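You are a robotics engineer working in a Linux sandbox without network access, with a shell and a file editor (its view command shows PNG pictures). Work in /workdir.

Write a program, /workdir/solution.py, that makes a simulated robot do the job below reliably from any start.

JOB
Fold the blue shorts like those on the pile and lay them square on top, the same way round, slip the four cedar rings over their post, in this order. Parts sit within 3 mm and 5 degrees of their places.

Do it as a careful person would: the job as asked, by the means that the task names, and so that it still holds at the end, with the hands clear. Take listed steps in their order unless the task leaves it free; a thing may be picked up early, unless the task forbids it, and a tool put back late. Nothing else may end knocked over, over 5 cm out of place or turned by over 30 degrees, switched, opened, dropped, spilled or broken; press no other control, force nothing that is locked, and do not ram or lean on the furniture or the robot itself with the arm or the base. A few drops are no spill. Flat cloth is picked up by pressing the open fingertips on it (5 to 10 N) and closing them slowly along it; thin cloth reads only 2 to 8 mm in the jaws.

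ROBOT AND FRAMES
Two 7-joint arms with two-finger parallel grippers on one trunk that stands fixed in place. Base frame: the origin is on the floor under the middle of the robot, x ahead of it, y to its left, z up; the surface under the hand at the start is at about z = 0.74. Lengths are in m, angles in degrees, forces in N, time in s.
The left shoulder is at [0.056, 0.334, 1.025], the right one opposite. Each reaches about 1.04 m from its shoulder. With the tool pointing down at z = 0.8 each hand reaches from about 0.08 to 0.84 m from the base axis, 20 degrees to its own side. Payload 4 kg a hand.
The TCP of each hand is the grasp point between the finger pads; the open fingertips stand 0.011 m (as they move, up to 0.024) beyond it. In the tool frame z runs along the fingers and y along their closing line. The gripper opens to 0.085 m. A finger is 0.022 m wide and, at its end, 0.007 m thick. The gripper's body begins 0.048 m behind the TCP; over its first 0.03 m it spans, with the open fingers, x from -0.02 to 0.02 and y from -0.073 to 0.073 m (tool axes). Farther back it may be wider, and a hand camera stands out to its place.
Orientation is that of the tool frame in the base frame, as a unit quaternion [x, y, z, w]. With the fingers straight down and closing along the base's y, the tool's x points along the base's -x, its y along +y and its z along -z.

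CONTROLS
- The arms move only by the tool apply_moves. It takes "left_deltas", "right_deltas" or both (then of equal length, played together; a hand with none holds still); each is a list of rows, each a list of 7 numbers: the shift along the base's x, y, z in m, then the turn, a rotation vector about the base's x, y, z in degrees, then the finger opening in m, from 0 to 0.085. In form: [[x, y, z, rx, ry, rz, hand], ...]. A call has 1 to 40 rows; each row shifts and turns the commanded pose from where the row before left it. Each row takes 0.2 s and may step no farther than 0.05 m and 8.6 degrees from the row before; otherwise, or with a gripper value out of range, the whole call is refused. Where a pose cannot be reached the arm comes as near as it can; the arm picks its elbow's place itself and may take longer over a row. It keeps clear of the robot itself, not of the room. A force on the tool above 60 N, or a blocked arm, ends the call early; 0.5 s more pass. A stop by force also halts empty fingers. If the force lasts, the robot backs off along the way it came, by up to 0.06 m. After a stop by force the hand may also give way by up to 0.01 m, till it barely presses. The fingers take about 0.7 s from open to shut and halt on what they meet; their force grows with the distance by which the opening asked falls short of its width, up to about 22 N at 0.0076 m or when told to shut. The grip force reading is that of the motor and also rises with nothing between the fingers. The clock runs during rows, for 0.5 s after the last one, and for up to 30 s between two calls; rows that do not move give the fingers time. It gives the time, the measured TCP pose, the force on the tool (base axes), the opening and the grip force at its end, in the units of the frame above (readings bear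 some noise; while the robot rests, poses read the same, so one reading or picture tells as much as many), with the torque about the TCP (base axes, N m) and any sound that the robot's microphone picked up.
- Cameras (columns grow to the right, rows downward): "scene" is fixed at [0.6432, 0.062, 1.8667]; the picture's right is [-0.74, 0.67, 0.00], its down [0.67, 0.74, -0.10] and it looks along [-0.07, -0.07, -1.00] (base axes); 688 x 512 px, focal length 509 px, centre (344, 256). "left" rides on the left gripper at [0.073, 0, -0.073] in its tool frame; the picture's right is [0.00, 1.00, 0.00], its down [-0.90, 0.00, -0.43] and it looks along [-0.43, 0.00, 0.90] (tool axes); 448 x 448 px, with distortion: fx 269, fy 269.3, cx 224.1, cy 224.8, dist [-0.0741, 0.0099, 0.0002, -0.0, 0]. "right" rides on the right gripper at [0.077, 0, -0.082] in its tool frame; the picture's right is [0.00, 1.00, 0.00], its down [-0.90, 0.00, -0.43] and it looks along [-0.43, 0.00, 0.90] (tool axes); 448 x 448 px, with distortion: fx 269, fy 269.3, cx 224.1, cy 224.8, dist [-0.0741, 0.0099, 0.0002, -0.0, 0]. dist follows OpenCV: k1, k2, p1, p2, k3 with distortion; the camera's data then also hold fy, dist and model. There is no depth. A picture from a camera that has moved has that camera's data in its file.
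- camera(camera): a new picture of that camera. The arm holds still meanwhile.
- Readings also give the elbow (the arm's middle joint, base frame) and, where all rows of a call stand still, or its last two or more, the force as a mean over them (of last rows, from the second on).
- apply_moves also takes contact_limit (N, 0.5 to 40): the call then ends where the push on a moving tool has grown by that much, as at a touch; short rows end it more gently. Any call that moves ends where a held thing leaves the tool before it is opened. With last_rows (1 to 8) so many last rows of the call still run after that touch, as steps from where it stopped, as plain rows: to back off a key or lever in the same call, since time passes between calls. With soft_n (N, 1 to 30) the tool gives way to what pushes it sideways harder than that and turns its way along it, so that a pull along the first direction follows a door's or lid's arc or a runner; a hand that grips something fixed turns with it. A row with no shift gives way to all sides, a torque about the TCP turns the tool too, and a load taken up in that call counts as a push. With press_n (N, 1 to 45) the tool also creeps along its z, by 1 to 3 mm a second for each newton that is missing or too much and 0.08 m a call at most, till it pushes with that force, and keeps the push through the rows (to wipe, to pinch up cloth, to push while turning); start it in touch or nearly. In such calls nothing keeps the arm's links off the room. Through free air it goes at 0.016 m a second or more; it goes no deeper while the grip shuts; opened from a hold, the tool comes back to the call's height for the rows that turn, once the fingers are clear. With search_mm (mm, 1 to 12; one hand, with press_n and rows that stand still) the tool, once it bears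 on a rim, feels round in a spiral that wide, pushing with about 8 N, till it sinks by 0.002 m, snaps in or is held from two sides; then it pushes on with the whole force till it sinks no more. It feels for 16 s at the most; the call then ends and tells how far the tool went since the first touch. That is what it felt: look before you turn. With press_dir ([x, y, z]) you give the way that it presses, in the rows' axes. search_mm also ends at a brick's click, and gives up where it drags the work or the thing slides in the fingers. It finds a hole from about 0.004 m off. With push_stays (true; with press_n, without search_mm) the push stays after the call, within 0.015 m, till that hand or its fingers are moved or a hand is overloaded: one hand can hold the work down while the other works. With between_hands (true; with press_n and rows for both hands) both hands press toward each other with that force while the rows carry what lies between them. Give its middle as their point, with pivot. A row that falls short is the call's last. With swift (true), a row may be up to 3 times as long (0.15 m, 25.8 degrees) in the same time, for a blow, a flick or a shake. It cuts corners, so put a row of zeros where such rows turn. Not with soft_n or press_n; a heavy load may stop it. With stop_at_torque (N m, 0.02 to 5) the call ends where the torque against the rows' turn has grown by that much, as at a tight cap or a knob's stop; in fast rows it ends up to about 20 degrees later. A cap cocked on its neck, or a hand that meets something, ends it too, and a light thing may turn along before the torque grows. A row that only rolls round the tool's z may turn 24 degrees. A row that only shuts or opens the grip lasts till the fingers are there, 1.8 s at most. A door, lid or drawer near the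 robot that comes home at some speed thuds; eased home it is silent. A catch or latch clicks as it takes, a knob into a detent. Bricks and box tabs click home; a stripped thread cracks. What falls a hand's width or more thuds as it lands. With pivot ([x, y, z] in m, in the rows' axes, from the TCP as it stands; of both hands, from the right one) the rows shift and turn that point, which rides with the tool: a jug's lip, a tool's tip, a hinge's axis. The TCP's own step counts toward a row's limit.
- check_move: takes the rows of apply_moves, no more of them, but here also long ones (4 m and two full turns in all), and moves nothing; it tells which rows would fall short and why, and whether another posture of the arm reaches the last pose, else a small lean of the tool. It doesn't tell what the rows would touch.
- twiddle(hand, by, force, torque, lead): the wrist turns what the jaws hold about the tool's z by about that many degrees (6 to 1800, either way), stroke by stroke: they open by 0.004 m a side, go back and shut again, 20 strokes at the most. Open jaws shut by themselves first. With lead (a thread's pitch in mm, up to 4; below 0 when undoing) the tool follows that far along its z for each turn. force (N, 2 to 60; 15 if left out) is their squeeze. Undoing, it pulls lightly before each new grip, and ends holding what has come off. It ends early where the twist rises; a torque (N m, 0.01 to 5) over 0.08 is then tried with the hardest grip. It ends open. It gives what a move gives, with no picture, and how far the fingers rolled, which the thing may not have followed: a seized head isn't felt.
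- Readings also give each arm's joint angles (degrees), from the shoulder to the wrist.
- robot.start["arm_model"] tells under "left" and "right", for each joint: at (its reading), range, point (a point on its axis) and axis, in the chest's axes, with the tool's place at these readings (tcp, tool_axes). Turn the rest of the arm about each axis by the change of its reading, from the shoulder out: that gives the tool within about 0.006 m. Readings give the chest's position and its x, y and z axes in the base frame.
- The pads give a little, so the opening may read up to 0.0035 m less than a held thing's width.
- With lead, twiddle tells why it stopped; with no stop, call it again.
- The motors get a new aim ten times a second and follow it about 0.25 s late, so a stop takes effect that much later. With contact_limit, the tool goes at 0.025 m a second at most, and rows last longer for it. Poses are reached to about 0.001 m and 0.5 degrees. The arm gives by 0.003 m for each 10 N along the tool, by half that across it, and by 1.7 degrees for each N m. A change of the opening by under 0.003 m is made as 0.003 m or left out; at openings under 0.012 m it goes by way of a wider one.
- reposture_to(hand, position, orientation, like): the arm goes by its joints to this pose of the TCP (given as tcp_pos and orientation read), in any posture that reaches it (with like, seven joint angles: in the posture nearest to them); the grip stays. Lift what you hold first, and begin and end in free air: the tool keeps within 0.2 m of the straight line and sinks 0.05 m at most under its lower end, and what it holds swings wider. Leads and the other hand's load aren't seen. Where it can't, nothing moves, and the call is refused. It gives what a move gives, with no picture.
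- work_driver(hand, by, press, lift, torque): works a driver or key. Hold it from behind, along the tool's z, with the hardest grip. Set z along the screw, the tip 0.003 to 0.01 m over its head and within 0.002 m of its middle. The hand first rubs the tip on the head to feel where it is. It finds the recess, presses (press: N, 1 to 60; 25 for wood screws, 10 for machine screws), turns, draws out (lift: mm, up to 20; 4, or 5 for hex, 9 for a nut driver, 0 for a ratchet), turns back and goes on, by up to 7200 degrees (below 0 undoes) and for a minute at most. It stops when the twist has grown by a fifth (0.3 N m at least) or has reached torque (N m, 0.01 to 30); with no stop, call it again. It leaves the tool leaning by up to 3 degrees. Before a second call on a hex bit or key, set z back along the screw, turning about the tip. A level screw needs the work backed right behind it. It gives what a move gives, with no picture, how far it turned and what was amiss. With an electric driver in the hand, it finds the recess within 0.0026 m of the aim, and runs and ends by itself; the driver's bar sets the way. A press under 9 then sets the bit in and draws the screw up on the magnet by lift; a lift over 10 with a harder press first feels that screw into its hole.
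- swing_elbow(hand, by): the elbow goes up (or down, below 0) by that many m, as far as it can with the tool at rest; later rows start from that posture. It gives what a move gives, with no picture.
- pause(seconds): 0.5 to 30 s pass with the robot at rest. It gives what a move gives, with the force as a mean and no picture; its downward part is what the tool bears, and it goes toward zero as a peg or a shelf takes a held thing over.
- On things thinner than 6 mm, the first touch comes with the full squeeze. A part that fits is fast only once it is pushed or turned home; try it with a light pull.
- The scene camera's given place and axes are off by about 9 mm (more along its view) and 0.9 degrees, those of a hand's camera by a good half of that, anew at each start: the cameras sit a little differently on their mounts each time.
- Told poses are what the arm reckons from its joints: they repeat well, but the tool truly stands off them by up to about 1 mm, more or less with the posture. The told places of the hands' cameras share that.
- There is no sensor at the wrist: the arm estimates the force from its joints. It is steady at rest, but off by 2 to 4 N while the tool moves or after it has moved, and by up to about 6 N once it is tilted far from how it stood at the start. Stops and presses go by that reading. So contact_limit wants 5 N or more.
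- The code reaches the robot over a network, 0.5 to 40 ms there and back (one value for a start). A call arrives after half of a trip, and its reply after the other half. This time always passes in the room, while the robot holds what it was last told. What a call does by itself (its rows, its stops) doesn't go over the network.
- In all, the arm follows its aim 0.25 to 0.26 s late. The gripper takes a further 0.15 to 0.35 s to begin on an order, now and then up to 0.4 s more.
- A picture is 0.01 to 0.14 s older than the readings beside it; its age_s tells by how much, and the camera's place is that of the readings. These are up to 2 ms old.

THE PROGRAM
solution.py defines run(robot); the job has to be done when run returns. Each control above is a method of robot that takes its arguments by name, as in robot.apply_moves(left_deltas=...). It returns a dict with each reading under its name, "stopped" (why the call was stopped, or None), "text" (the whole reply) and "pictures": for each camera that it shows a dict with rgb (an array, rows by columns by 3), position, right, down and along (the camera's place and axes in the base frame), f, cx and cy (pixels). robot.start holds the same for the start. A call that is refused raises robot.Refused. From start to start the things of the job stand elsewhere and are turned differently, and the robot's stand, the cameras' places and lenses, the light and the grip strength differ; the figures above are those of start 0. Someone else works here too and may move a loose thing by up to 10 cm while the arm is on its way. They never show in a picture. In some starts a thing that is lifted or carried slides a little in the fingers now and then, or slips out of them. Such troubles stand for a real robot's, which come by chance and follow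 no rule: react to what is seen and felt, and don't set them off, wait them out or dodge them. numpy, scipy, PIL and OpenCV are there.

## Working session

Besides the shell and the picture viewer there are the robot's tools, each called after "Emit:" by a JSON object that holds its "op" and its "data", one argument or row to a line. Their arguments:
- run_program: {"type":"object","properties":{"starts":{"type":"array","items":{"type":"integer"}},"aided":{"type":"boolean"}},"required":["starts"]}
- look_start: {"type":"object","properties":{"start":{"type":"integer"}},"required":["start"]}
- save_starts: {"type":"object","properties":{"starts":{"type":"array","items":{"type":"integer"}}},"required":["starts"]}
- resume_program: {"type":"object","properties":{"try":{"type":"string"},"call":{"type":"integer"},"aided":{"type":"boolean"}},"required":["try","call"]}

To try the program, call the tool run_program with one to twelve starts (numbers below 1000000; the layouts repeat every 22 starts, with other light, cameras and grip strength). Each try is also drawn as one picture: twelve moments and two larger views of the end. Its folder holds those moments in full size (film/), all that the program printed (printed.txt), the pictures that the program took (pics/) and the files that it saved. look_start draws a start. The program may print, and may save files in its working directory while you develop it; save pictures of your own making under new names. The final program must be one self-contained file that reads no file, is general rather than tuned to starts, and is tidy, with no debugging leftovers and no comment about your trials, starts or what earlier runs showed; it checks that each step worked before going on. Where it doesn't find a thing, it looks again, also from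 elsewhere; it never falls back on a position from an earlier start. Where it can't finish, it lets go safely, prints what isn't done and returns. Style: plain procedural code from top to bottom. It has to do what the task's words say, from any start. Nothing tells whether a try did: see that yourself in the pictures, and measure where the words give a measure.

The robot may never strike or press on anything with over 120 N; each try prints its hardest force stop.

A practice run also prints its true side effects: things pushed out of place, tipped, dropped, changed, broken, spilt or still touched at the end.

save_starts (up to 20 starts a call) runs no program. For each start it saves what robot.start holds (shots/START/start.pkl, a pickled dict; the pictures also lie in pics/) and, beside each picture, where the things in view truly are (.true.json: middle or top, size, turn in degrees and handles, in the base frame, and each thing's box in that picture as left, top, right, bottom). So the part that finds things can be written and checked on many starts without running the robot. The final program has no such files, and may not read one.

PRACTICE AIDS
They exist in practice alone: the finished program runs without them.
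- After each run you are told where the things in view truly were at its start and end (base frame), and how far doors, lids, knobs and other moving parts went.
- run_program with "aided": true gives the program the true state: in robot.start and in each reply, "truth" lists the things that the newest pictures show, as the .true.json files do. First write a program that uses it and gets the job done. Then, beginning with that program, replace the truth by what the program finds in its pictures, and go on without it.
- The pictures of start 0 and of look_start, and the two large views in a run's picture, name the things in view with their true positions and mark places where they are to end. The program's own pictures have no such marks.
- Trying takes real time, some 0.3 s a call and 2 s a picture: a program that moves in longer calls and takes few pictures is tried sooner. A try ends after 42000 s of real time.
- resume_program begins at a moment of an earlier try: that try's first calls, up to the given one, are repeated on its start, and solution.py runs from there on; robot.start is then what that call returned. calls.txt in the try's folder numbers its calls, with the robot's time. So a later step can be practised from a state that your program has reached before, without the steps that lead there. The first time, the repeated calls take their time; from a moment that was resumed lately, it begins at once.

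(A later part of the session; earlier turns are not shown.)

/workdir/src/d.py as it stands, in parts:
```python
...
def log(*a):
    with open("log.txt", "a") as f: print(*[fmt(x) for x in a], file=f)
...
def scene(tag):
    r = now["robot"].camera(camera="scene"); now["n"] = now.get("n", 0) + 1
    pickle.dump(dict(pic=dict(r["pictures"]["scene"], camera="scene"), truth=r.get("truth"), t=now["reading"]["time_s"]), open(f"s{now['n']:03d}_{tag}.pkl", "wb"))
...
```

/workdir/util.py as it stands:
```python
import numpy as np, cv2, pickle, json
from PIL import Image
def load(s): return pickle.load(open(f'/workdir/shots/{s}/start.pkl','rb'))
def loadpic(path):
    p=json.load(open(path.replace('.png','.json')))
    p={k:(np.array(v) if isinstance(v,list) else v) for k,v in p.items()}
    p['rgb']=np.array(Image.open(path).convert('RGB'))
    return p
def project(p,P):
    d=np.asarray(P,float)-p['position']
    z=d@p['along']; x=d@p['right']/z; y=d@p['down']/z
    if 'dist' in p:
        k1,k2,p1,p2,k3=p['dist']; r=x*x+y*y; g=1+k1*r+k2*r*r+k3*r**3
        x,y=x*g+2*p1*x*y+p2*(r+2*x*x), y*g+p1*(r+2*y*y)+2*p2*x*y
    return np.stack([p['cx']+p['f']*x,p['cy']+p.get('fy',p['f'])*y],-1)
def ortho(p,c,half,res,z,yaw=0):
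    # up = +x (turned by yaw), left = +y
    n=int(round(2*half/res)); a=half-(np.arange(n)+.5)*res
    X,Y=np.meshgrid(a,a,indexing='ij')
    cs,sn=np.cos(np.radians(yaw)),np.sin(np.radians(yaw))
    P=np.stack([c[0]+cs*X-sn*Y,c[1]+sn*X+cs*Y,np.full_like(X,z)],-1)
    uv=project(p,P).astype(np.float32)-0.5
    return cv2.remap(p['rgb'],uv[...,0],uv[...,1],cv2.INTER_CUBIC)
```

Emit:
{"op": "run_program", "data": {
  "starts": [0,1,2,3,6,8,9,11,14,15,17,20],
  "aided": true
}}

```text
start 0: the program ran to its end; ended at 88 s after 41 calls; force stops 0; side effects: none; picture: runs/018_start0/film.png
truly, at the start (base frame, m): blue shorts middle [0.654, -0.004, 0.766], its own corners (two of the hem, then the upper outer ends) [[0.682, 0.072, 0.741], [0.689, -0.104, 0.741], [0.649, 0.007, 0.761], [0.679, 0.017, 0.768]], the middle of its top edge [0.695, 0.068, 0.764], 21% lying open; ring post middle [0.663, 0.256, 0.782], turned 16.0 degrees; cedar ring middle [0.472, 0.262, 0.747], turned 90.0 degrees; cedar ring middle [0.787, 0.353, 0.747], turned 44.0 degrees; cedar ring middle [0.578, -0.149, 0.747], turned -119.0 degrees; cedar ring middle [0.522, -0.428, 0.747], turned 6.0 degrees
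truly, at the end (base frame, m): blue shorts middle [0.654, -0.004, 0.766], its own corners (two of the hem, then the upper outer ends) [[0.682, 0.072, 0.741], [0.689, -0.104, 0.741], [0.649, 0.007, 0.761], [0.679, 0.017, 0.768]], the middle of its top edge [0.695, 0.068, 0.764], 21% lying open; ring post middle [0.663, 0.256, 0.782], turned 16.0 degrees; cedar ring middle [0.472, 0.262, 0.747], turned 90.0 degrees; cedar ring middle [0.787, 0.353, 0.747], turned 44.0 degrees; cedar ring middle [0.578, -0.149, 0.747], turned -119.0 degrees; cedar ring middle [0.522, -0.428, 0.747], turned 6.0 degrees
Not done: the shorts, the pile, the post or the rings were not found; nothing was moved.

start 1: the program ran to its end; ended at 146 s after 70 calls; force stops 0; side effects: none; picture: runs/018_start1/film.png
truly, at the start (base frame, m): blue shorts middle [0.724, -0.12, 0.766], its own corners (two of the hem, then the upper outer ends) [[0.748, -0.043, 0.741], [0.764, -0.219, 0.741], [0.718, -0.11, 0.761], [0.748, -0.099, 0.768]], the middle of its top edge [0.761, -0.047, 0.764], 21% lying open; ring post middle [0.564, 0.245, 0.782], turned -19.0 degrees; cedar ring middle [0.664, 0.211, 0.747], turned 34.0 degrees; cedar ring middle [0.658, 0.096, 0.747], turned -125.0 degrees; cedar ring middle [0.531, -0.667, 0.747], turned -39.0 degrees; cedar ring middle [0.583, -0.313, 0.747], turned 82.0 degrees
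truly, at the end (base frame, m): blue shorts middle [0.724, -0.12, 0.766], its own corners (two of the hem, then the upper outer ends) [[0.748, -0.043, 0.741], [0.764, -0.219, 0.741], [0.718, -0.11, 0.761], [0.748, -0.099, 0.768]], the middle of its top edge [0.761, -0.047, 0.764], 21% lying open; ring post middle [0.564, 0.245, 0.782], turned -19.0 degrees; cedar ring middle [0.664, 0.211, 0.747], turned 34.0 degrees; cedar ring middle [0.658, 0.096, 0.747], turned -125.0 degrees; cedar ring middle [0.531, -0.667, 0.747], turned -39.0 degrees; cedar ring middle [0.583, -0.313, 0.747], turned 82.0 degrees
EXC

start 2: the program ran to its end; ended at 576 s after 250 calls; force stops 0; side effects: none; picture: runs/018_start2/film.png
truly, at the start (base frame, m): blue shorts middle [0.514, 0.619, 0.766], its own corners (two of the hem, then the upper outer ends) [[0.484, 0.694, 0.741], [0.607, 0.568, 0.741], [0.503, 0.623, 0.761], [0.519, 0.651, 0.768]], the middle of its top edge [0.497, 0.699, 0.764], 21% lying open; ring post middle [0.364, 0.749, 0.782], turned -136.0 degrees; cedar ring middle [0.288, 0.811, 0.747], turned -44.0 degrees; cedar ring middle [0.238, 0.725, 0.747], turned 93.0 degrees; cedar ring middle [0.647, 0.221, 0.747], turned 126.0 degrees; cedar ring middle [0.818, 0.164, 0.747], turned 125.0 degrees
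truly, at the end (base frame, m): blue shorts middle [0.443, 0.713, 0.753], its own corners (two of the hem, then the upper outer ends) [[0.175, 0.595, 0.7], [0.626, 0.725, 0.741], [0.647, 0.796, 0.782], [0.352, 0.624, 0.766]], the middle of its top edge [0.509, 0.707, 0.764], 38% lying open; ring post middle [0.366, 0.747, 0.792], turned -137.0 degrees; cedar ring middle [0.367, 0.747, 0.818], turned -169.0 degrees
Not done: the shorts do not lie folded on the pile.

start 3: the program ran to its end; ended at 727 s after 324 calls; force stops 0; side effects: none; picture: runs/018_start3/film.png
truly, at the start (base frame, m): blue shorts middle [0.6, -0.447, 0.766], its own corners (two of the hem, then the upper outer ends) [[0.673, -0.414, 0.741], [0.553, -0.542, 0.741], [0.604, -0.436, 0.761], [0.632, -0.451, 0.768]], the middle of its top edge [0.679, -0.426, 0.764], 21% lying open; ring post middle [0.862, -0.115, 0.782], turned 4.0 degrees; cedar ring middle [0.729, -0.23, 0.747], turned -39.0 degrees; cedar ring middle [0.73, -0.105, 0.747], turned 137.0 degrees; cedar ring middle [0.451, -0.578, 0.747], turned -150.0 degrees; cedar ring middle [0.176, -0.706, 0.747], turned 61.0 degrees
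truly, at the end (base frame, m): blue shorts middle [0.606, -0.487, 0.752], its own corners (two of the hem, then the upper outer ends) [[0.336, -0.326, 0.679], [0.847, -0.376, 0.742], [0.653, -0.732, 0.742], [0.667, -0.442, 0.746]], the middle of its top edge [0.698, -0.634, 0.741], 50% lying open; ring post middle [0.874, -0.115, 0.782], turned 4.0 degrees; cedar ring middle [0.873, -0.116, 0.763], turned -25.0 degrees; cedar ring middle [0.873, -0.115, 0.778], turned 138.0 degrees; cedar ring middle [0.874, -0.114, 0.808], turned -90.0 degrees; cedar ring middle [0.874, -0.114, 0.793], turned 150.0 degrees; folded shorts middle [0.326, -0.866, 0.764], turned -137.0 degrees; folded shorts middle [0.321, -0.859, 0.748], turned -139.0 degrees
Not done: the shorts do not lie folded on the pile.

start 6: the program ran to its end; ended at 525 s after 261 calls; force stops 0; side effects: none; picture: runs/018_start6/film.png
truly, at the start (base frame, m): blue shorts middle [0.664, 0.093, 0.766], its own corners (two of the hem, then the upper outer ends) [[0.668, 0.174, 0.741], [0.727, 0.008, 0.741], [0.656, 0.102, 0.761], [0.682, 0.12, 0.768]], the middle of its top edge [0.682, 0.174, 0.764], 21% lying open; ring post middle [0.758, 0.306, 0.782], turned 8.0 degrees; cedar ring middle [0.488, 0.447, 0.747], turned 158.0 degrees; cedar ring middle [0.607, 0.474, 0.747], turned -147.0 degrees; cedar ring middle [0.563, -0.208, 0.747], turned 166.0 degrees; cedar ring middle [0.55, -0.277, 0.747], turned 87.0 degrees; folded shorts middle [0.821, -0.346, 0.764], turned -75.0 degrees
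truly, at the end (base frame, m): ring post middle [0.762, 0.308, 0.782], turned 7.0 degrees; cedar ring middle [0.762, 0.308, 0.778], turned 118.0 degrees; cedar ring middle [0.763, 0.307, 0.763], turned -167.0 degrees; cedar ring middle [0.762, 0.308, 0.793], turned -162.0 degrees; cedar ring middle [0.762, 0.308, 0.808], turned 118.0 degrees

start 8: the program ran to its end; ended at 683 s after 319 calls; force stops 0; side effects: none; picture: runs/018_start8/film.png
truly, at the start (base frame, m): blue shorts middle [0.663, -0.101, 0.766], its own corners (two of the hem, then the upper outer ends) [[0.694, -0.026, 0.741], [0.693, -0.202, 0.741], [0.659, -0.09, 0.761], [0.689, -0.082, 0.768]], the middle of its top edge [0.707, -0.031, 0.764], 21% lying open; ring post middle [0.673, 0.292, 0.782], turned 134.0 degrees; cedar ring middle [0.49, 0.452, 0.747], turned -100.0 degrees; cedar ring middle [0.72, 0.121, 0.747], turned -12.0 degrees; cedar ring middle [0.518, -0.332, 0.747], turned 40.0 degrees; cedar ring middle [0.459, -0.517, 0.747], turned -85.0 degrees; folded shorts middle [0.734, -0.452, 0.764], turned -80.0 degrees; folded shorts middle [0.728, -0.448, 0.748], turned -83.0 degrees
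truly, at the end (base frame, m): blue shorts middle [0.641, -0.033, 0.754], its own corners (two of the hem, then the upper outer ends) [[0.736, -0.284, 0.749], [0.511, 0.126, 0.741], [0.584, -0.074, 0.746], [0.82, 0.087, 0.754]], the middle of its top edge [0.706, -0.026, 0.745], 45% lying open; ring post middle [0.706, 0.324, 0.782], turned 138.0 degrees; cedar ring middle [0.706, 0.324, 0.763], turned -114.0 degrees; cedar ring middle [0.705, 0.324, 0.778], turned 8.0 degrees; cedar ring middle [0.706, 0.324, 0.808], turned 143.0 degrees; cedar ring middle [0.706, 0.324, 0.793], turned 28.0 degrees; folded shorts middle [0.734, -0.453, 0.764], turned -81.0 degrees
Not done: the shorts do not lie folded on the pile.

start 9: the program ran to its end; ended at 547 s after 255 calls; force stops 1, the hardest at 66 N; side effects: none; picture: runs/018_start9/film.png
truly, at the start (base frame, m): blue shorts middle [0.729, -0.045, 0.766], its own corners (two of the hem, then the upper outer ends) [[0.761, 0.029, 0.741], [0.757, -0.147, 0.741], [0.725, -0.034, 0.761], [0.755, -0.026, 0.768]], the middle of its top edge [0.774, 0.024, 0.764], 21% lying open; ring post middle [0.737, 0.387, 0.782], turned -162.0 degrees; cedar ring middle [0.557, 0.298, 0.747], turned -118.0 degrees; cedar ring middle [0.636, 0.181, 0.747], turned -151.0 degrees; cedar ring middle [0.577, -0.354, 0.747], turned 61.0 degrees; cedar ring middle [0.55, -0.151, 0.747], turned 99.0 degrees
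truly, at the end (base frame, m): blue shorts middle [0.783, 0.099, 0.756], its own corners (two of the hem, then the upper outer ends) [[0.673, -0.073, 0.741], [0.951, 0.109, 0.749], [0.873, 0.209, 0.741], [0.582, 0.184, 0.742]], the middle of its top edge [0.733, 0.19, 0.741], 44% lying open; ring post middle [0.742, 0.388, 0.782], turned -161.0 degrees; cedar ring middle [0.742, 0.388, 0.793], turned -108.0 degrees; cedar ring middle [0.743, 0.387, 0.763], turned -129.0 degrees; cedar ring middle [0.742, 0.388, 0.808], turned 110.0 degrees; cedar ring middle [0.743, 0.388, 0.778], turned 140.0 degrees
Not done: the shorts do not lie folded on the pile.

start 11: the program ran to its end; ended at 93 s after 41 calls; force stops 0; side effects: none; picture: runs/018_start11/film.png
truly, at the start (base frame, m): blue shorts middle [0.687, -0.011, 0.766], its own corners (two of the hem, then the upper outer ends) [[0.717, 0.064, 0.741], [0.719, -0.112, 0.741], [0.683, 0.0, 0.761], [0.713, 0.009, 0.768]], the middle of its top edge [0.73, 0.059, 0.764], 21% lying open; ring post middle [0.757, 0.383, 0.782], turned -147.0 degrees; cedar ring middle [0.489, 0.225, 0.747], turned -121.0 degrees; cedar ring middle [0.625, 0.481, 0.747], turned -3.0 degrees; cedar ring middle [0.537, -0.319, 0.747], turned -75.0 degrees; cedar ring middle [0.492, -0.492, 0.747], turned 117.0 degrees
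truly, at the end (base frame, m): blue shorts middle [0.687, -0.011, 0.766], its own corners (two of the hem, then the upper outer ends) [[0.717, 0.064, 0.741], [0.719, -0.112, 0.741], [0.683, 0.0, 0.761], [0.713, 0.009, 0.768]], the middle of its top edge [0.73, 0.059, 0.764], 21% lying open; ring post middle [0.757, 0.383, 0.782], turned -147.0 degrees; cedar ring middle [0.489, 0.225, 0.747], turned -121.0 degrees; cedar ring middle [0.625, 0.481, 0.747], turned -3.0 degrees; cedar ring middle [0.537, -0.319, 0.747], turned -75.0 degrees; cedar ring middle [0.492, -0.492, 0.747], turned 117.0 degrees
Not done: the shorts, the pile, the post or the rings were not found; nothing was moved.

start 14: the program ran to its end; ended at 612 s after 270 calls; force stops 0; side effects: none; picture: runs/018_start14/film.png
truly, at the start (base frame, m): blue shorts middle [0.595, 0.501, 0.766], its own corners (two of the hem, then the upper outer ends) [[0.565, 0.575, 0.741], [0.689, 0.45, 0.741], [0.584, 0.505, 0.761], [0.6, 0.533, 0.768]], the middle of its top edge [0.577, 0.581, 0.764], 21% lying open; ring post middle [0.405, 0.7, 0.782], turned -164.0 degrees; cedar ring middle [0.295, 0.58, 0.747], turned 172.0 degrees; cedar ring middle [0.349, 0.821, 0.747], turned -31.0 degrees; cedar ring middle [0.756, 0.406, 0.747], turned 129.0 degrees; cedar ring middle [0.565, 0.268, 0.747], turned 0.0 degrees
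truly, at the end (base frame, m): blue shorts middle [0.609, 0.567, 0.749], its own corners (two of the hem, then the upper outer ends) [[0.805, 0.761, 0.759], [0.423, 0.372, 0.745], [0.424, 0.43, 0.741], [0.727, 0.473, 0.741]], the middle of its top edge [0.61, 0.413, 0.743], 52% lying open; ring post middle [0.405, 0.7, 0.782], turned -163.0 degrees; cedar ring middle [0.404, 0.701, 0.808], turned -34.0 degrees
Not done: the shorts do not lie folded on the pile.

start 15: the program ran to its end; ended at 526 s after 224 calls; force stops 0; side effects: none; picture: runs/018_start15/film.png
truly, at the start (base frame, m): blue shorts middle [0.669, -0.053, 0.766], its own corners (two of the hem, then the upper outer ends) [[0.681, 0.027, 0.741], [0.725, -0.144, 0.741], [0.662, -0.044, 0.761], [0.69, -0.028, 0.768]], the middle of its top edge [0.694, 0.025, 0.764], 21% lying open; ring post middle [0.701, 0.129, 0.782], turned 98.0 degrees; cedar ring middle [0.521, 0.267, 0.747], turned -153.0 degrees; cedar ring middle [0.642, 0.225, 0.747], turned 14.0 degrees; cedar ring middle [0.485, -0.502, 0.747], turned -27.0 degrees; cedar ring middle [0.501, -0.229, 0.747], turned 37.0 degrees
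truly, at the end (base frame, m): blue shorts middle [0.884, -0.079, 0.758], its own corners (two of the hem, then the upper outer ends) [[0.851, 0.193, 0.748], [0.699, -0.162, 0.742], [0.85, -0.21, 0.751], [0.831, -0.057, 0.754]], the middle of its top edge [0.781, -0.191, 0.741], 33% lying open; ring post middle [0.701, 0.129, 0.782], turned 98.0 degrees; cedar ring middle [0.491, 0.27, 0.747], turned -145.0 degrees; cedar ring middle [0.701, 0.129, 0.763], turned 5.0 degrees; cedar ring middle [0.485, -0.502, 0.747], turned -27.0 degrees; cedar ring middle [0.499, -0.239, 0.747], turned 26.0 degrees
Not done: the shorts do not lie folded on the pile.
Not done: not all four rings are on the post.

start 17: the program ran to its end; ended at 664 s after 271 calls; force stops 0; side effects: none; picture: runs/018_start17/film.png
truly, at the start (base frame, m): blue shorts middle [0.719, -0.075, 0.766], its own corners (two of the hem, then the upper outer ends) [[0.773, -0.015, 0.741], [0.714, -0.181, 0.741], [0.719, -0.063, 0.761], [0.75, -0.065, 0.768]], the middle of its top edge [0.784, -0.024, 0.764], 21% lying open; ring post middle [0.605, 0.383, 0.782], turned 100.0 degrees; cedar ring middle [0.584, 0.074, 0.747], turned 121.0 degrees; cedar ring middle [0.743, 0.15, 0.747], turned 152.0 degrees; cedar ring middle [0.43, -0.171, 0.747], turned -14.0 degrees; cedar ring middle [0.563, -0.554, 0.747], turned 87.0 degrees
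truly, at the end (base frame, m): blue shorts middle [0.616, 0.234, 0.758], its own corners (two of the hem, then the upper outer ends) [[0.846, 0.141, 0.76], [0.574, -0.05, 0.75], [0.528, 0.35, 0.769], [0.522, 0.417, 0.745]], the middle of its top edge [0.587, 0.463, 0.814], 48% lying open; ring post middle [0.614, 0.46, 0.782], turned 116.0 degrees; cedar ring middle [0.534, 0.558, 0.747], turned 173.0 degrees; cedar ring middle [0.735, 0.458, 0.747], turned 177.0 degrees; cedar ring middle [0.555, -0.661, 0.747], turned -72.0 degrees; cedar ring middle [0.554, -0.561, 0.747], turned 78.0 degrees
Not done: the shorts do not lie folded on the pile.
Not done: the post is not back in its place.
Not done: not all four rings are on the post.

start 20: the program ran to its end; ended at 947 s after 425 calls; force stops 0; side effects: none; picture: runs/018_start20/film.png
truly, at the start (base frame, m): blue shorts middle [0.595, -0.546, 0.766], its own corners (two of the hem, then the upper outer ends) [[0.67, -0.514, 0.741], [0.546, -0.64, 0.741], [0.6, -0.535, 0.761], [0.627, -0.55, 0.768]], the middle of its top edge [0.675, -0.527, 0.764], 21% lying open; ring post middle [0.927, -0.315, 0.782], turned -23.0 degrees; cedar ring middle [0.708, -0.173, 0.747], turned -179.0 degrees; cedar ring middle [0.768, -0.435, 0.747], turned -169.0 degrees; cedar ring middle [0.32, -0.523, 0.747], turned 12.0 degrees; cedar ring middle [0.145, -0.681, 0.747], turned 107.0 degrees; folded shorts middle [0.405, -0.814, 0.764], turned -135.0 degrees; folded shorts middle [0.399, -0.808, 0.748], turned -138.0 degrees
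truly, at the end (base frame, m): blue shorts middle [0.842, -0.441, 0.757], its own corners (two of the hem, then the upper outer ends) [[0.729, -0.682, 0.741], [0.844, -0.225, 0.743], [0.872, -0.407, 0.743], [0.933, -0.386, 0.801]], the middle of its top edge [0.982, -0.355, 0.744], 34% lying open; ring post middle [0.977, -0.289, 0.782], turned -35.0 degrees; cedar ring middle [0.977, -0.289, 0.793], turned 168.0 degrees; cedar ring middle [0.977, -0.289, 0.778], turned -161.0 degrees; cedar ring middle [0.977, -0.29, 0.808], turned 49.0 degrees; cedar ring middle [0.953, -0.303, 0.763], turned -160.0 degrees; folded shorts middle [0.405, -0.814, 0.764], turned -135.0 degrees; folded shorts middle [0.399, -0.808, 0.748], turned -138.0 degrees
Not done: the shorts do not lie folded on the pile.
Not done: not all four rings are on the post.
```

```bash
cd /workdir && cat > views.py <<'E'
import sys,glob,re,numpy as np,cv2
def tile(d,k,label,size=190,half=.38):
    z=np.load(f'{d}/v{k:02d}.npz'); m=z['mask']; c=np.argwhere(m>0); c=(c.min(0)+c.max(0))/2; n=int(half/.002); rgb=z['rgb'].copy()
    cv2.drawContours(rgb,cv2.findContours(m,cv2.RETR_EXTERNAL,cv2.CHAIN_APPROX_NONE)[0],-1,(255,255,0),1) if '-e' in sys.argv else 0
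    im=cv2.getRectSubPix(rgb,(2*n,2*n),(c[1],c[0]))[::-1,::-1,::-1]; im=cv2.resize(np.ascontiguousarray(im),(size,size),interpolation=cv2.INTER_AREA)
    cv2.putText(im,label,(2,11),0,.38,(0,0,255),1,cv2.LINE_AA); return im
def labels(d):
    L={}; k=0
    for l in open(d+'/log.txt'):
        if l.startswith('VIEW'): k=int(l.split()[1]); L[k]=''
        elif k and l.startswith('> ') and l.split()[1] in ('open_out','spread','halve','fold_across','stack','drag'): L[k]+=l.split()[1][:4]+' '
        elif k and l.startswith('< grip False'): L[k]+='miss '
        elif k and 'MOVE!' in l and not L[k].endswith('|'): L[k]+='!'
        elif l.startswith('> return_post') and k: L[k]+='|'
    return L
if __name__=='__main__':
    a=[x for x in sys.argv[1:] if x[0]!='-']; o=dict(x[1:].split('=') for x in sys.argv[1:] if '=' in x); rows=[]; S=int(o.get('s',150)); first=int(o.get('f',3)); N=int(o.get('n',9))
    for st in a[1:]:
        d=f'runs/{a[0]}_start{st}'; L=labels(d); t=[tile(d,k,f'{st}.{k} {L[k]}',S) for k in L if k>=first and glob.glob(f'{d}/v{k:02d}.npz')][:N]
        rows.append(np.hstack(t+[np.zeros((S,S,3),np.uint8)]*(N-len(t))))
    cv2.imwrite('v/a.png',np.vstack(rows))
E
for s in 0 11 1; do echo == $s; tail -12 runs/018_start$s/log.txt | cut -c1-260 | grep -v "^   move\|list_things" | tail -7; done; python views.py 018 2 3 6 8 9 14 15 17 20 -s=170 -n=9
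```

```text
== 0
< find_table [[0.441, 0.05, 0.74], [1.0, -0.017, -0.0]]
< find_table [[0.494, 0.008, 0.74], [0.998, -0.07, -0.0]]
SURVEY False {'scene': [0.0, 0.0, 0.0, 0.0, 0.0, 0.0], 'right': [0.0, 0.0, 0.0, 0.0, 0.0, 0.0], 'left': [0.0, 0.0, 0.0, 0.0, 0.0, 0.0]} None
== 11
< find_table [[0.498, 0.063, 0.74], [0.998, -0.07, -0.0]]
< find_table [[0.577, 0.012, 0.74], [0.999, -0.052, -0.0]]
SURVEY False {'scene': [0.0, 0.0, 0.0, 0.0, 0.0, 0.0], 'right': [0.0, 0.0, 0.0, 0.0, 0.0, 0.0], 'left': [0.0, 0.0, 0.0, 0.0, 0.0, 0.0]} None
== 1
  File "solution.py", line 1409, in g
    r = f(*a, **k)
  File "solution.py", line 824, in make_room
    now.update(home=every("post")[0]["place"], parked=False)
                    ~~~~~~~~~~~~~^^^
IndexError: list index out of range
```

View /workdir/v/a.png

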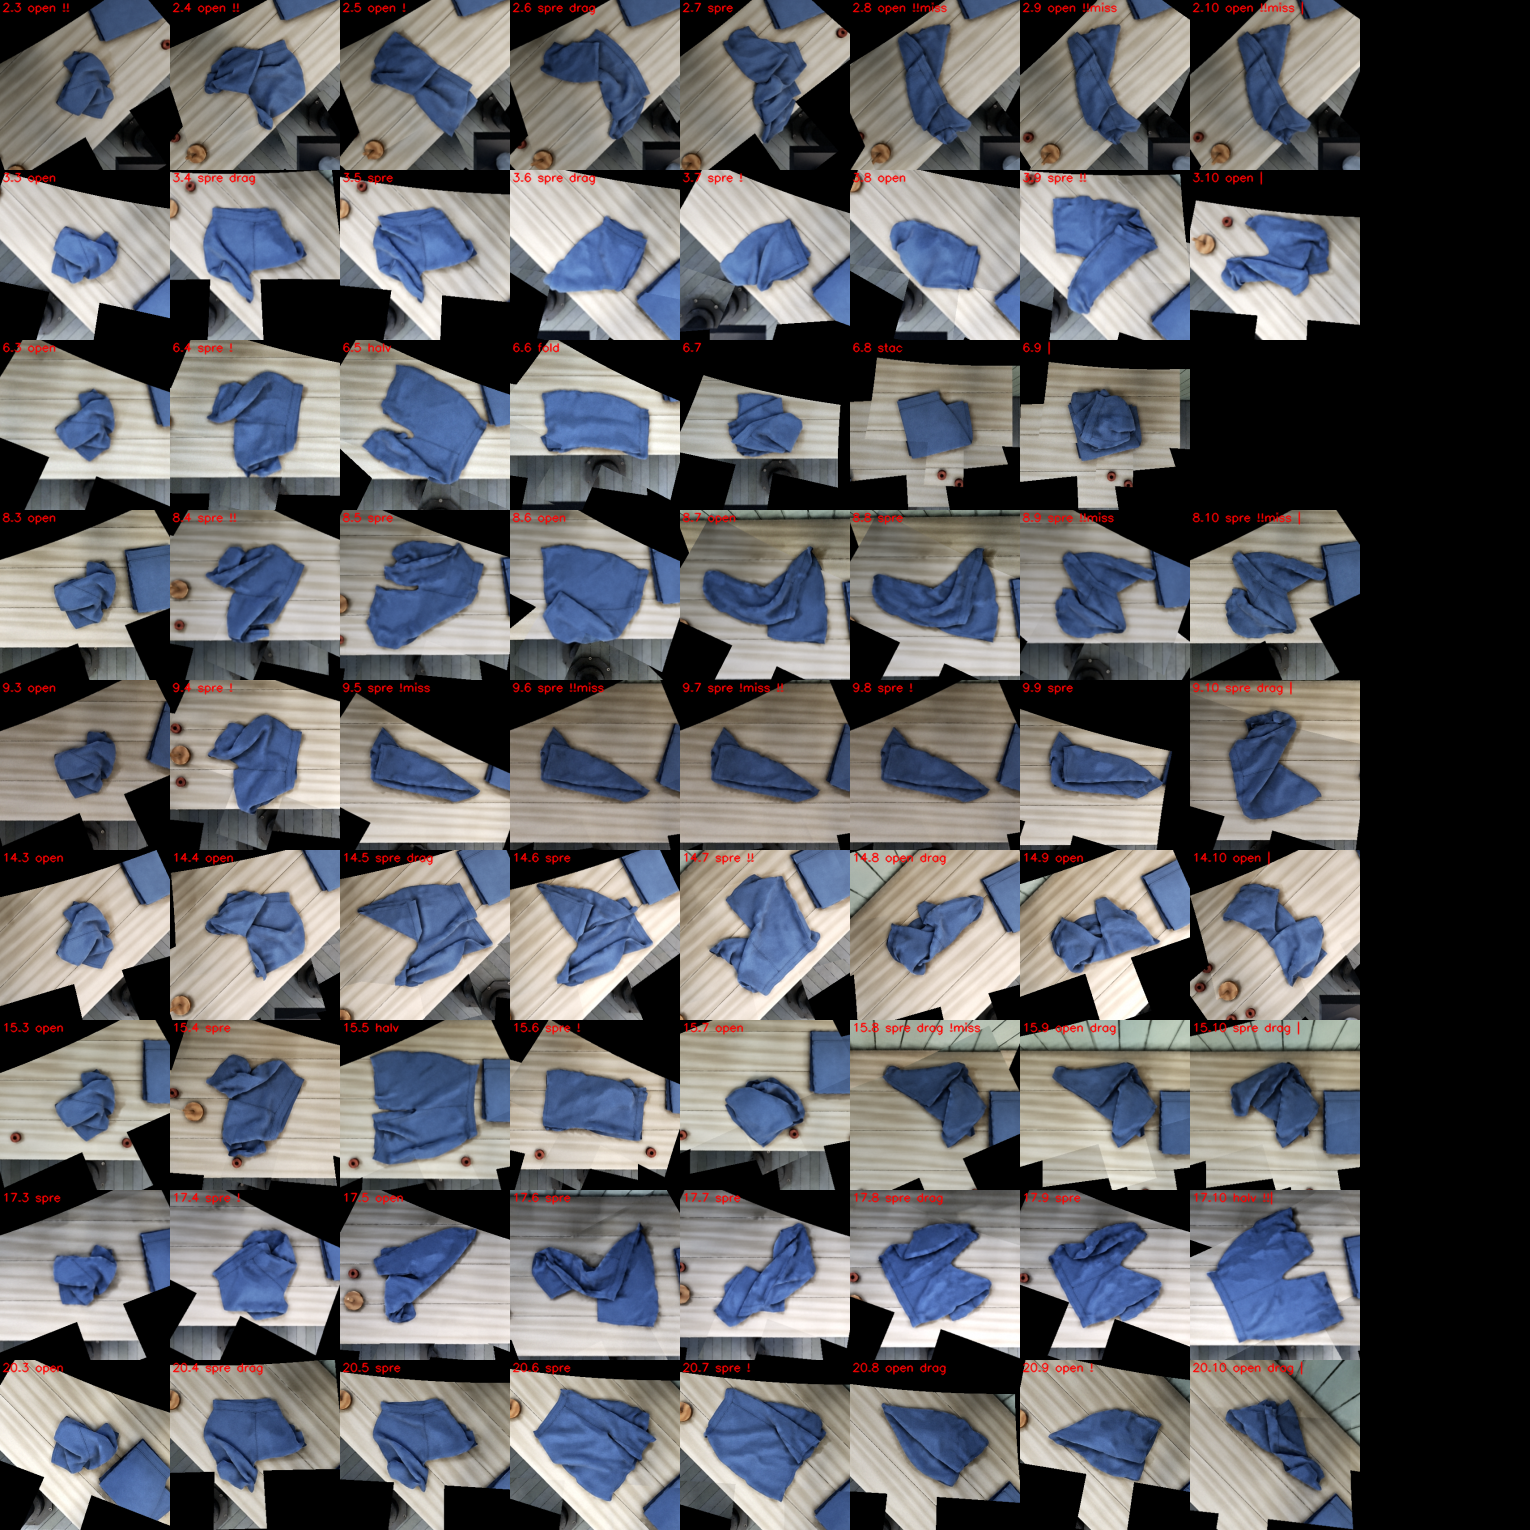

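```bash
cd /workdir && which gcc cc g++ clang tcc rustc go 2>/dev/null; python -c "import numba" 2>&1 | tail -1; for s in 2 3 6 8 9 14 15 17 20; do echo == $s; awk '/^VIEW/{v=$2} /return_post/{exit} /MOVE!|TRAVEL!/{print v, $0}' runs/018_start$s/log.txt | sed 's/ real=[0-9]*//; s/ t=[0-9.]*//; s/ F\[[^]]*\]//g; s/   MOVE!//; s/, /,/g' | cut -c1-330 | head -5; done
```

```text
ModuleNotFoundError: No module named 'numba'
== 2
2  l:[0.698,0.254,0.764] lean0 g0.0409 ["stopped in row 1 (left hand): the force on the tool changed by as much as was asked; the commanded pose now lies on the row's line,as far along as the tool got"]
3  l:[0.415,0.856,0.813] lean35 g0.0504 r:[0.211,0.584,0.786] lean49 g0.0491 ['right hand out of reach,approached as far as the arm can: row 3 (row 3: the arm would meet the other arm; short by 0.036 m and 0.0 degrees)']
3  r:[0.211,0.583,0.821] lean49 g0.0851 ['right hand out of reach,approached as far as the arm can: row 2 (row 2: the arm would meet the other arm; short by 0.038 m and 0.0 degrees)']
4  l:[0.454,0.932,0.779] lean1 g0.0353 r:[0.191,0.567,0.783] lean59 g0.0311 ["right hand out of reach,approached as far as the arm can: row 2 (row 2: the arm would meet the robot's body; short by 0.022 m and 0.0 degrees)"]
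4  r:[0.19,0.566,0.785] lean60 g0.0851 ['right hand out of reach,approached as far as the arm can: row 1 (row 1: the arm would meet the other arm; short by 0.038 m and 0.0 degrees)']
== 3
7  l:[0.41,-0.352,0.774] lean10 g0.03 r:[0.418,-0.538,0.772] lean1 g0.0321 ['left hand out of reach,approached as far as the arm can: row 1 (row 1: the arm is stretched; short by 0.0 m and 3.0 degrees)']
9  l:[0.481,-0.419,1.215] lean60 g0.0073 r:[0.708,-0.463,1.225] lean25 g0.0032 ['left hand out of reach,approached as far as the arm can: row 15 (row 15: the arm would meet the other arm; short by 0.012 m and 1.0 degrees)']
9  l:[0.495,-0.491,1.229] lean69 g0.0073 r:[0.712,-0.581,1.231] lean30 g0.0035 ['left hand out of reach,approached as far as the arm can: row 3 (row 3: the arm would meet the other arm; short by 0.011 m and 2.0 degrees)']
== 6
2  l:[0.551,0.758,0.765] lean0 g0.0415 ["stopped in row 1 (left hand): the force on the tool changed by as much as was asked; the commanded pose now lies on the row's line,as far along as the tool got"]
4  l:[0.433,-0.032,0.775] lean2 g0.0323 r:[0.667,-0.167,0.788] lean1 g0.0323 ["left hand out of reach,approached as far as the arm can: row 1 (row 1: the arm can't take that pose from this posture; short by 0.0 m and 3.0 degrees)"]
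== 8
4  l:[0.897,-0.072,0.77] lean44 g0.0312 r:[0.68,-0.149,0.786] lean62 g0.0323 ['left hand out of reach,approached as far as the arm can: row 1 (row 1: the arm is stretched; short by 0.0 m and 3.0 degrees)']
4  l:[0.917,-0.05,0.896] lean45 g0.0851 
9  r:[0.683,-0.194,0.909] lean3 g0.0851 ['right hand out of reach,approached as far as the arm can: row 11 (row 11: the arm would meet the other arm; short by 0.024 m and 3.0 degrees)']
9    TRAVEL! r:[0.683,-0.194,0.909] lean3 g0.0851 ['right hand out of reach,approached as far as the arm can: row 11 (row 11: the arm would meet the other arm; short by 0.024 m and 3.0 degrees)']
9  l:[0.784,-0.125,0.894] lean33 g0.0701 r:[0.683,-0.192,0.909] lean3 g0.0704 ['left hand out of reach,approached as far as the arm can: row 1 (row 1: the arm would meet the other arm; short by 0.019 m and 1.0 degrees)','right hand out of reach,approached as far as the arm can: row 1 (row 1: the arm would meet the other arm; sho
== 9
4  l:[0.61,0.024,0.919] lean58 g0.0 r:[0.797,-0.02,0.922] lean20 g0.0043 ['stopped in row 7 (left hand): the held thing left the tool; the commanded pose is now the measured one']
5    TRAVEL! r:[0.781,-0.176,0.903] lean10 g0.0853 
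5  r:[0.781,-0.176,0.902] lean10 g0.0626 l:[0.706,-0.123,0.896] lean16 g0.0821 ['left hand out of reach,approached as far as the arm can: row 1 (row 1: the arm would meet the other arm; short by 0.033 m and 2.0 degrees)','right hand out of reach,approached as far as the arm can: row 1 (row 1: the arm would meet the other arm; sh
6  l:[0.686,-0.107,0.906] lean17 g0.0853 ['left hand out of reach,approached as far as the arm can: row 16 (row 16: the arm would meet the other arm; short by 0.026 m and 2.0 degrees)']
6    TRAVEL! l:[0.686,-0.107,0.906] lean17 g0.0853 ['left hand out of reach,approached as far as the arm can: row 16 (row 16: the arm would meet the other arm; short by 0.026 m and 2.0 degrees)']
== 14
2  l:[0.471,0.814,0.874] lean0 g0.03 ['heard: thud','stopped in row 17 (left hand): the held thing left the tool; the commanded pose is now the measured one']
7  r:[0.522,0.298,0.905] lean19 g0.0851 ['right hand out of reach,approached as far as the arm can: row 19 (row 19: the arm would meet the other arm; short by 0.03 m and 3.0 degrees)']
7    TRAVEL! r:[0.522,0.298,0.905] lean19 g0.0851 ['right hand out of reach,approached as far as the arm can: row 19 (row 19: the arm would meet the other arm; short by 0.03 m and 3.0 degrees)']
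7  l:[0.748,0.414,1.132] lean35 g0.0032 r:[0.49,0.369,1.134] lean40 g0.0 ['stopped in row 11 (right hand): the held thing left the tool; the commanded pose is now the measured one']
10    TRAVEL! r:[0.276,0.566,0.902] lean49 g0.0851 ['right hand out of reach,approached as far as the arm can: row 25 (row 25: the arm would meet the other arm; short by 0.022 m and 2.0 degrees)']
== 15
6  l:[0.569,0.137,1.219] lean35 g0.0032 r:[0.803,-0.039,1.22] lean44 g0.0 ['stopped in row 14 (right hand): the held thing left the tool; the commanded pose is now the measured one']
8  r:[1.025,-0.044,0.788] lean64 g0.0504 ['right hand out of reach,approached as far as the arm can: row 4 (row 4: joint 4 at its end (1 is at the shoulder); short by 0.021 m and 0.0 degrees)']
== 17
4  l:[0.689,0.393,1.225] lean22 g0.0046 r:[0.535,0.27,1.223] lean41 g0.0 ['stopped in row 21 (right hand): the held thing left the tool; the commanded pose is now the measured one']
10  r:[0.813,-0.182,0.855] lean45 g0.0851 ['right hand out of reach,approached as far as the arm can: row 2 (row 2: joint 4 at its end (1 is at the shoulder); short by 0.045 m and 6.0 degrees)']
10  l:[0.601,0.18,0.861] lean1 g0.0028 r:[0.746,-0.211,0.894] lean1 g0.0 ['stopped in row 4 (right hand): the held thing left the tool; the commanded pose is now the measured one']
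== 20
7  l:[0.79,-0.158,0.983] lean39 g0.0 r:[0.952,-0.266,0.98] lean41 g0.0032 ['stopped in row 6 (left hand): the held thing left the tool; the commanded pose is now the measured one']
9  l:[0.805,-0.084,1.223] lean54 g0.0 r:[0.963,-0.455,1.222] lean65 g0.0056 ['stopped in row 17 (left hand): the held thing left the tool; the commanded pose is now the measured one']
```

```bash
cd /workdir && python views.py 018 6 15 -s=300 -n=5 -f=4; for s in 6 15; do awk '/^VIEW 5/{v=1} /return_post/{exit} v' runs/018_start$s/log.txt | sed 's/ real=[0-9]*//; s/ t=[0-9.]*//; s/, /,/g; s/{.own_corners.://' | grep -v "plan_\|^< lay\|^< grip True\|lean[0-9]* F[^ ]* g0.085[0-9] $" | cut -c1-200 | head -$((s==6?32:16)); done
```

```text
VIEW 5 pic 29 0.177  [[0.921,0.194,0.744],[0.579,0.345,0.742],[0.463,-0.014,0.741],[0.672,-0.207,0.752]],'neck': [0.523,-0.135,0.743],'top_z': 0.79,'lies_open': 0.72}
< find_waist [[0.513,-0.126,0.745],[0.392,0.92,0.0],[0.182,0.152]]
< find_legs [[0.633,0.291,0.745],[0.719,0.258,0.745]]
> halve [0.513,-0.126,0.745] [[0.633,0.291,0.745],[0.719,0.258,0.745]]
   move r:[0.525,-0.101,0.766] lean3 F[-0.6,1.8,3.2] g0.0051 l:[0.69,0.246,0.768] lean0 F[-2.6,-1.7,5.6] g0.0041 
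> lay right [0.082,[0.45,0.078,0.74],[-1.0,0.0,0.0]] 0.381 {'right': 0.19,'left': 0.25}
   move l:[0.452,0.269,0.77] lean1 F[2.2,0.0,9.0] g0.0041 r:[0.45,-0.113,0.77] lean1 F[3.1,0.6,4.5] g0.0048 
   move l:[0.423,0.312,0.895] lean0 F[-1.5,0.1,-2.0] g0.0853 r:[0.422,-0.156,0.897] lean0 F[0.1,1.2,-1.7] g0.0847 
< halve True
VIEW 6 pic 31 0.116  [[0.695,0.326,0.753],[0.493,0.333,0.746],[0.54,-0.126,0.741],[0.624,-0.146,0.753]],'neck': [0.456,-0.139,0.754],'top_z': 0.782,'lies_open': 0.48}
< fit_shape [[0.461,-0.154,0.74],[-0.075,0.997,0.0],0.058]
> fold_across <view> [0.461,-0.154,0.74] [-0.075,0.997,0.0]
   move l:[0.551,-0.144,0.763] lean6 F[-1.6,-1.0,3.4] g0.0558 
   move l:[0.549,-0.124,0.768] lean6 F[-1.4,-2.0,5.0] g0.0071 
   move l:[0.512,0.365,0.772] lean40 F[-1.0,-0.2,1.6] g0.0044 
< fold_across None
VIEW 7 pic 33 0.068  [[0.708,0.335,0.753],[0.5,0.354,0.745],[0.584,0.126,0.746],[0.579,0.378,0.767]],'neck': [0.552,0.297,0.764],'top_z': 0.803,'lies_open': 0.28}
VIEW 8 pic 35 0.073  [[0.708,0.335,0.753],[0.5,0.354,0.745],[0.584,0.126,0.746],[0.579,0.378,0.767]],'neck': [0.552,0.297,0.764],'top_z': 0.803,'lies_open': 0.28}
< fit_shape [[0.657,-0.233,0.74],[0.968,0.253,0.0],0.01]
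< fit_shape [[0.467,0.363,0.74],[0.991,-0.134,-0.0],0.03]
> stack <view> [0.467,0.363,0.74] [0.991,-0.134,-0.0]
   move r:[0.443,0.232,0.766] lean12 F[-0.4,-1.4,2.2] g0.0598 
   move r:[0.464,0.232,0.774] lean12 F[-1.0,-0.9,10.9] g0.0082 
   move r:[0.958,-0.294,1.025] lean47 F[0.1,0.7,-4.0] g0.0065 
   move r:[0.712,-0.354,0.801] lean50 F[1.6,-0.2,4.1] g0.0065 
< stack True
VIEW 9 pic 39 0.077  [[0.93,-0.188,0.758],[0.768,-0.317,0.774],[0.955,-0.304,0.794],[0.832,-0.214,0.775]],'neck': [0.788,-0.251,0.835],'top_z': 0.839,'lies_open': 0.23}
< fold_shorts True
VIEW 5 pic 42 0.198  [[0.961,0.197,0.746],[0.513,0.181,0.759],[0.643,-0.251,0.746],[0.922,-0.277,0.751]],'neck': [0.8,-0.244,0.742],'top_z': 0.78,'lies_open': 0.83}
< find_waist [[0.753,-0.263,0.745],[-0.074,0.997,0.0],[0.182,0.138]]
< find_legs [[0.707,0.186,0.745],[0.739,0.157,0.745]]
> halve [0.753,-0.263,0.745] [[0.707,0.186,0.745],[0.739,0.157,0.745]]
   move r:[0.753,-0.256,0.767] lean3 F[-1.3,1.7,9.7] g0.0552 l:[0.724,0.15,0.757] lean0 F[1.6,1.2,5.2] g0.0771 
   move r:[0.753,-0.237,0.767] lean3 F[0.9,0.5,11.5] g0.0097 l:[0.726,0.148,0.768] lean1 F[4.0,0.6,7.5] g0.0032 
> lay right [0.205,[0.596,0.027,0.74],[-0.991,0.131,0.0]] 0.382 {'right': 0.19,'left': 0.25}
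   move l:[0.621,0.217,0.77] lean0 F[4.3,1.2,7.7] g0.0032 r:[0.571,-0.162,0.767] lean0 F[4.7,-0.8,7.6] g0.0092 
< halve True
VIEW 6 pic 44 0.113  [[0.866,0.232,0.752],[0.842,0.243,0.744],[0.725,-0.188,0.744],[0.752,-0.201,0.77]],'neck': [0.818,-0.126,0.741],'top_z': 0.788,'lies_open': 0.47}
< fit_shape [[0.873,0.245,0.74],[-0.098,-0.995,0.0],0.078]
< find_waist [[0.556,-0.151,0.748],[0.995,-0.097,-0.0],[0.184,0.184]]
< find_legs None
> spread
   move r:[0.687,-0.177,0.766] lean0 F[-2.0,0.7,5.4] g0.04 l:[0.603,0.002,0.766] lean0 F[0.0,1.8,6.0] g0.0405 
   move r:[0.688,-0.176,0.768] lean1 F[-2.5,-0.5,9.7] g0.008 l:[0.604,0.002,0.768] lean0 F[1.5,2.4,8.4] g0.0041 
```

View /workdir/v/a.png

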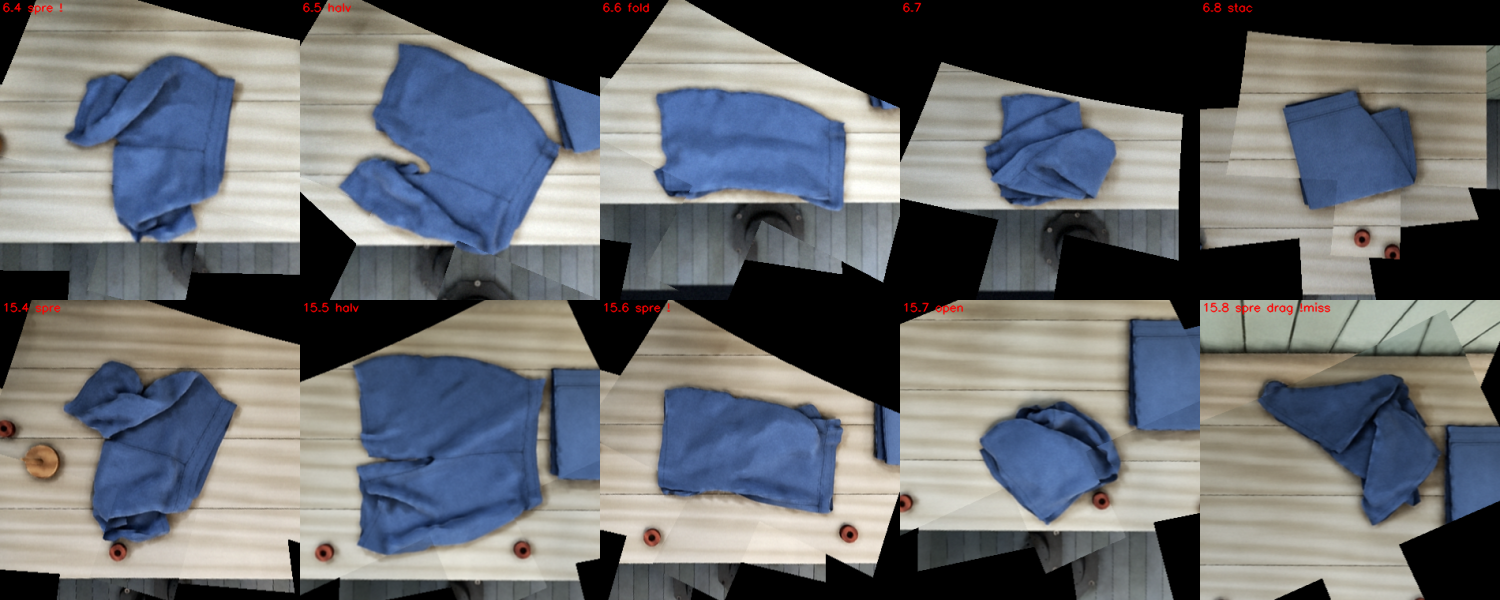

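```bash
cd /workdir && sed -n 22,131p src/e9.py | cut -c1-230 | grep -v "^ *$" | tail -62; python - <<'E'
import glob,numpy as np,cv2
from util import loadpic,ortho
rows=[]
for st in (11,33,55,77,99,121,143,165,187,209,231,253):
    fs=sorted(glob.glob(f'runs/015_start{st}/pics/*scene.png')); t=[]
    for k,f in enumerate(fs):
        if k in (3,5,7):
            im=np.ascontiguousarray(ortho(loadpic(f),(.72,.05),.42,.005,.745,0)[...,::-1]); cv2.putText(im,f'{st}.{k}',(2,11),0,.4,(0,0,255)); t.append(im)
    rows.append(np.hstack(t+[t[0]*0]*(3-len(t))))
cv2.imwrite('v/a.png',np.vstack([np.hstack(rows[k:k+3]) for k in range(0,12,3)]))
E
```

```text
    print('VARIANT',mode,F,G,bite)
    flip(); away('left','right'); p,O,N,Cn=look(); calib(p)
    spread([.553,.024],[.816,-.072],mode)
    for it in range(3):
        p,O,N,Cn=look()
        if np.linalg.norm(O[2]-O[3])>.27 and O[2:,2].max()<.772: break
        a,b=sorted(O[:2],key=lambda q:-q[1]); spread((a+unit(Cn-a)*.02)[:2],(b+unit(Cn-b)*.02)[:2],1)
    W1,W2=sorted(O[2:],key=lambda q:q[1]+.3*q[0]); u=unit(P3(W2-W1,0)); d=np.array([-u[1],u[0],0]); hd=head(u); print('body side',d@(Cn-N))
    u1,u2=unit(P3(N-W1,0)),unit(P3(N-W2,0))
    pinch({'left':((W2+u2*.02+d*.016)[:2],max(hd,45)),'right':((W1+u1*.02+d*.016)[:2],hd)},op=.04)
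    sep=.303; c1=np.array([.745,-.12,.774]); dl=hv(90); y0=rel(); c0=(pos('left')+pos('right'))/2; s0=min(sep,np.linalg.norm(pos('left')-pos('right')))
    two([pair(P3(c0,.92),hd,s0),pair([.70,.08,1.15],hd/2,sep),pair(c1+dl*.33+[0,0,.48],0,sep)],y0); status('hang')
    if k%2: shake([0,.05,0])
    look()
    two([pair(c1+dl*a+[0,0,z],0,sep) for a,z in ((.5,.46),(.44,.41),(.30,.28),(.15,.12),(0,0))],y0); status('laid')
    if F in (1,3): release('left','right'); away('left','right')
    elif F==4: release('right'); away('right')
    else: release('left'); away('left')
    p,O,N,Cn=look(); On,Of=sorted(O[:2],key=lambda p:p[0]); Wn,Wf=sorted(O[2:],key=lambda p:p[0])
    def arc(h,a,b,yaw): return [(x,carry(h,x,yaw)) for x in [P3(a+(b-a)*f,.768+.01*f+hg*np.linalg.norm((b-a)[:2])) for f,hg in ((.1,.12),(.3,.29),(.5,.42),(.7,.29),(.9,.11),(1,0))]]
    if F==1:
        a=Of+[-.015,-.016,0]; b=P3([2*N[0]-a[0],a[1]],0); w=Wf+[-.015,.02,0]; w2=P3([2*N[0]-w[0],w[1]],0)
        pinch({'left':(a,90),'right':(w,90)},op=.04,depth=-.0005)
        path({'left':arc('left',a,b,yaw_of('left')),'right':arc('right',w,w2,yaw_of('right'))},step=.05); release('left','right'); away('left','right'); look()
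        W={}
        for h,f in (('left',.75),('right',.15)):
            q=w2+(b-w2)*f; R=tool([0,0,-1],[1,0,0]); z=.749+.024
            W[h]=[(P3(q+[.10,0,0],z+.04),R,0),(P3(q+[.10,0,0],z),R,0,2),(P3(q+[-.06,0,0],z),R,0,6),(P3(q+[-.07,0,0],z+.05),R,0)]
        path(W,step=.05); status('wiped'); away('left','right')
    if F==3:
        I=ipair(p,N,O); sweep2('right',N,I-N,[1,0,0],bite=bite-.005,tilt=3); pinch({'left':(I,head(I-N)+90)},op=.085,depth=.001,hover=.03); centre_lay()
    if F==4:
        a=pos('left'); path({'left':arc('left',a,a-[sep+.005,0,0],yaw_of('left'))},step=.05); release('left'); away('left')
    if F==5:
        I=ipair(p,N,O); pinch({'left':(I,head(I-N)+90)},op=.085,depth=.001,hover=.03); go('left',pos('left')+[0,0,.03])
        a=pos('right'); path({'right':arc('right',a,a+[sep+.005,0,0],yaw_of('right'))},step=.05); release('right'); away('right')
        p,O,N,Cn=look(); pinch({'right':(N+[.012,.018,0],0)},op=.05,depth=0); centre_lay()
    p,O,N,Cn=look()
    Wm=(O[2]+O[3])/2; e=unit(P3(Wm-N,0)); dd=np.array([e[1],-e[0],0]); print('half waist',np.linalg.norm(Wm-N),'chirality',dd@(Cn-N))
    A=hv(-9.5); Bv=hv(-99.5); K=np.array([.724,-.245,0])
    def slay(Lh,zs): return [(a,zs+h+.022) for a,h in ((.25,Lh+.03),(.22,Lh-.01),(.10,Lh-.04),(-.045,Lh-.198),(.05,Lh-.225),(.15,Lh-.32),(Lh-.186,.012))]
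    if G==1:
        sweep2('right',N+e*.11,dd,[1,0,0],bite=bite); cam('right'); yw=yaw_of('right'); yp=yw+wrap(head(-A)-head(dd)); q=pos('right')
        W=[(x,carry('right',x,y)) for x,y in ((q+[0,.03,.12],yw),(q+[0,.05,.32],yw),(np.array([.76,-.15,1.26]),(yw+yp)/2))]
        T=[K+A*a+Bv*.115+[0,0,z] for a,z in slay(.46-bite,.772)]
        path({'right':W+[(T[0],carry('right',T[0],yp))]},step=.05); status('hang')
        go('left',[.5,.05,1.0],tool([.45,-.4,.45],[0,0,1])); cam('left'); look()
        path({'right':[(x,carry('right',x,yp)) for x in T[1:4]]},step=.04); cam('left'); look()
        path({'right':[(x,carry('right',x,yp)) for x in T[4:]]},step=.04); status('onpile'); cam('left')
        path({'right':[(None,None,.06,1),(pos('right')+[.01,0,.06],)]}); away('right'); cam('left')
    else:
        pinch({'left':((N+e*.018+dd*.016)[:2],head(e)+20),'right':((Wm-e*.015+dd*.016)[:2],head(e))},op=.05,depth=0)
        y0=rel(); l,r=pos('left'),pos('right'); sep=np.linalg.norm((l-r)[:2]); c0=(l+r)/2; D=A*np.sin(.35)+Bv*np.cos(.35); K0=K-D*.42
        T=[pair(K0+A*a+Bv*.095+[0,0,z],80.5,sep) for a,z in slay(.435,.742)]
        two([pair(c0+[0,.03,.12],head(l-r),sep),pair(c0+[0,.08,.32],head(l-r),sep),pair([.72,.03,1.24],45,sep),T[0]],y0); status('hang'); look()
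        two(T[1:],y0,step=.04); status('packet'); release('left','right',op=.05); away('left','right')
        p,O,N,Cn=look(); o=min(O[:2],key=lambda q:q[1]); s=o-A*.018-Bv*.018
        pinch({'right':(s[:2],head(Bv))},op=.05,depth=0); q=pos('right'); t=K+A*.168+Bv*.282; yw=yaw_of('right')
        path({'right':[(x,carry('right',x,yw)) for x in (q+D*.02+[0,0,.05],P3(t-D*.03,q[2]+.052),P3(t,q[2]+.034))]},step=.03); status('slid')
        release('right',op=.05); away('right')
    look()
    P,R=look_at(np.array([.72,-.40,1.2]),[.76,-.40,.77],[1,0,0]); fast({'right':[(P,R,.085)]}); cam('right'); away('right')
```

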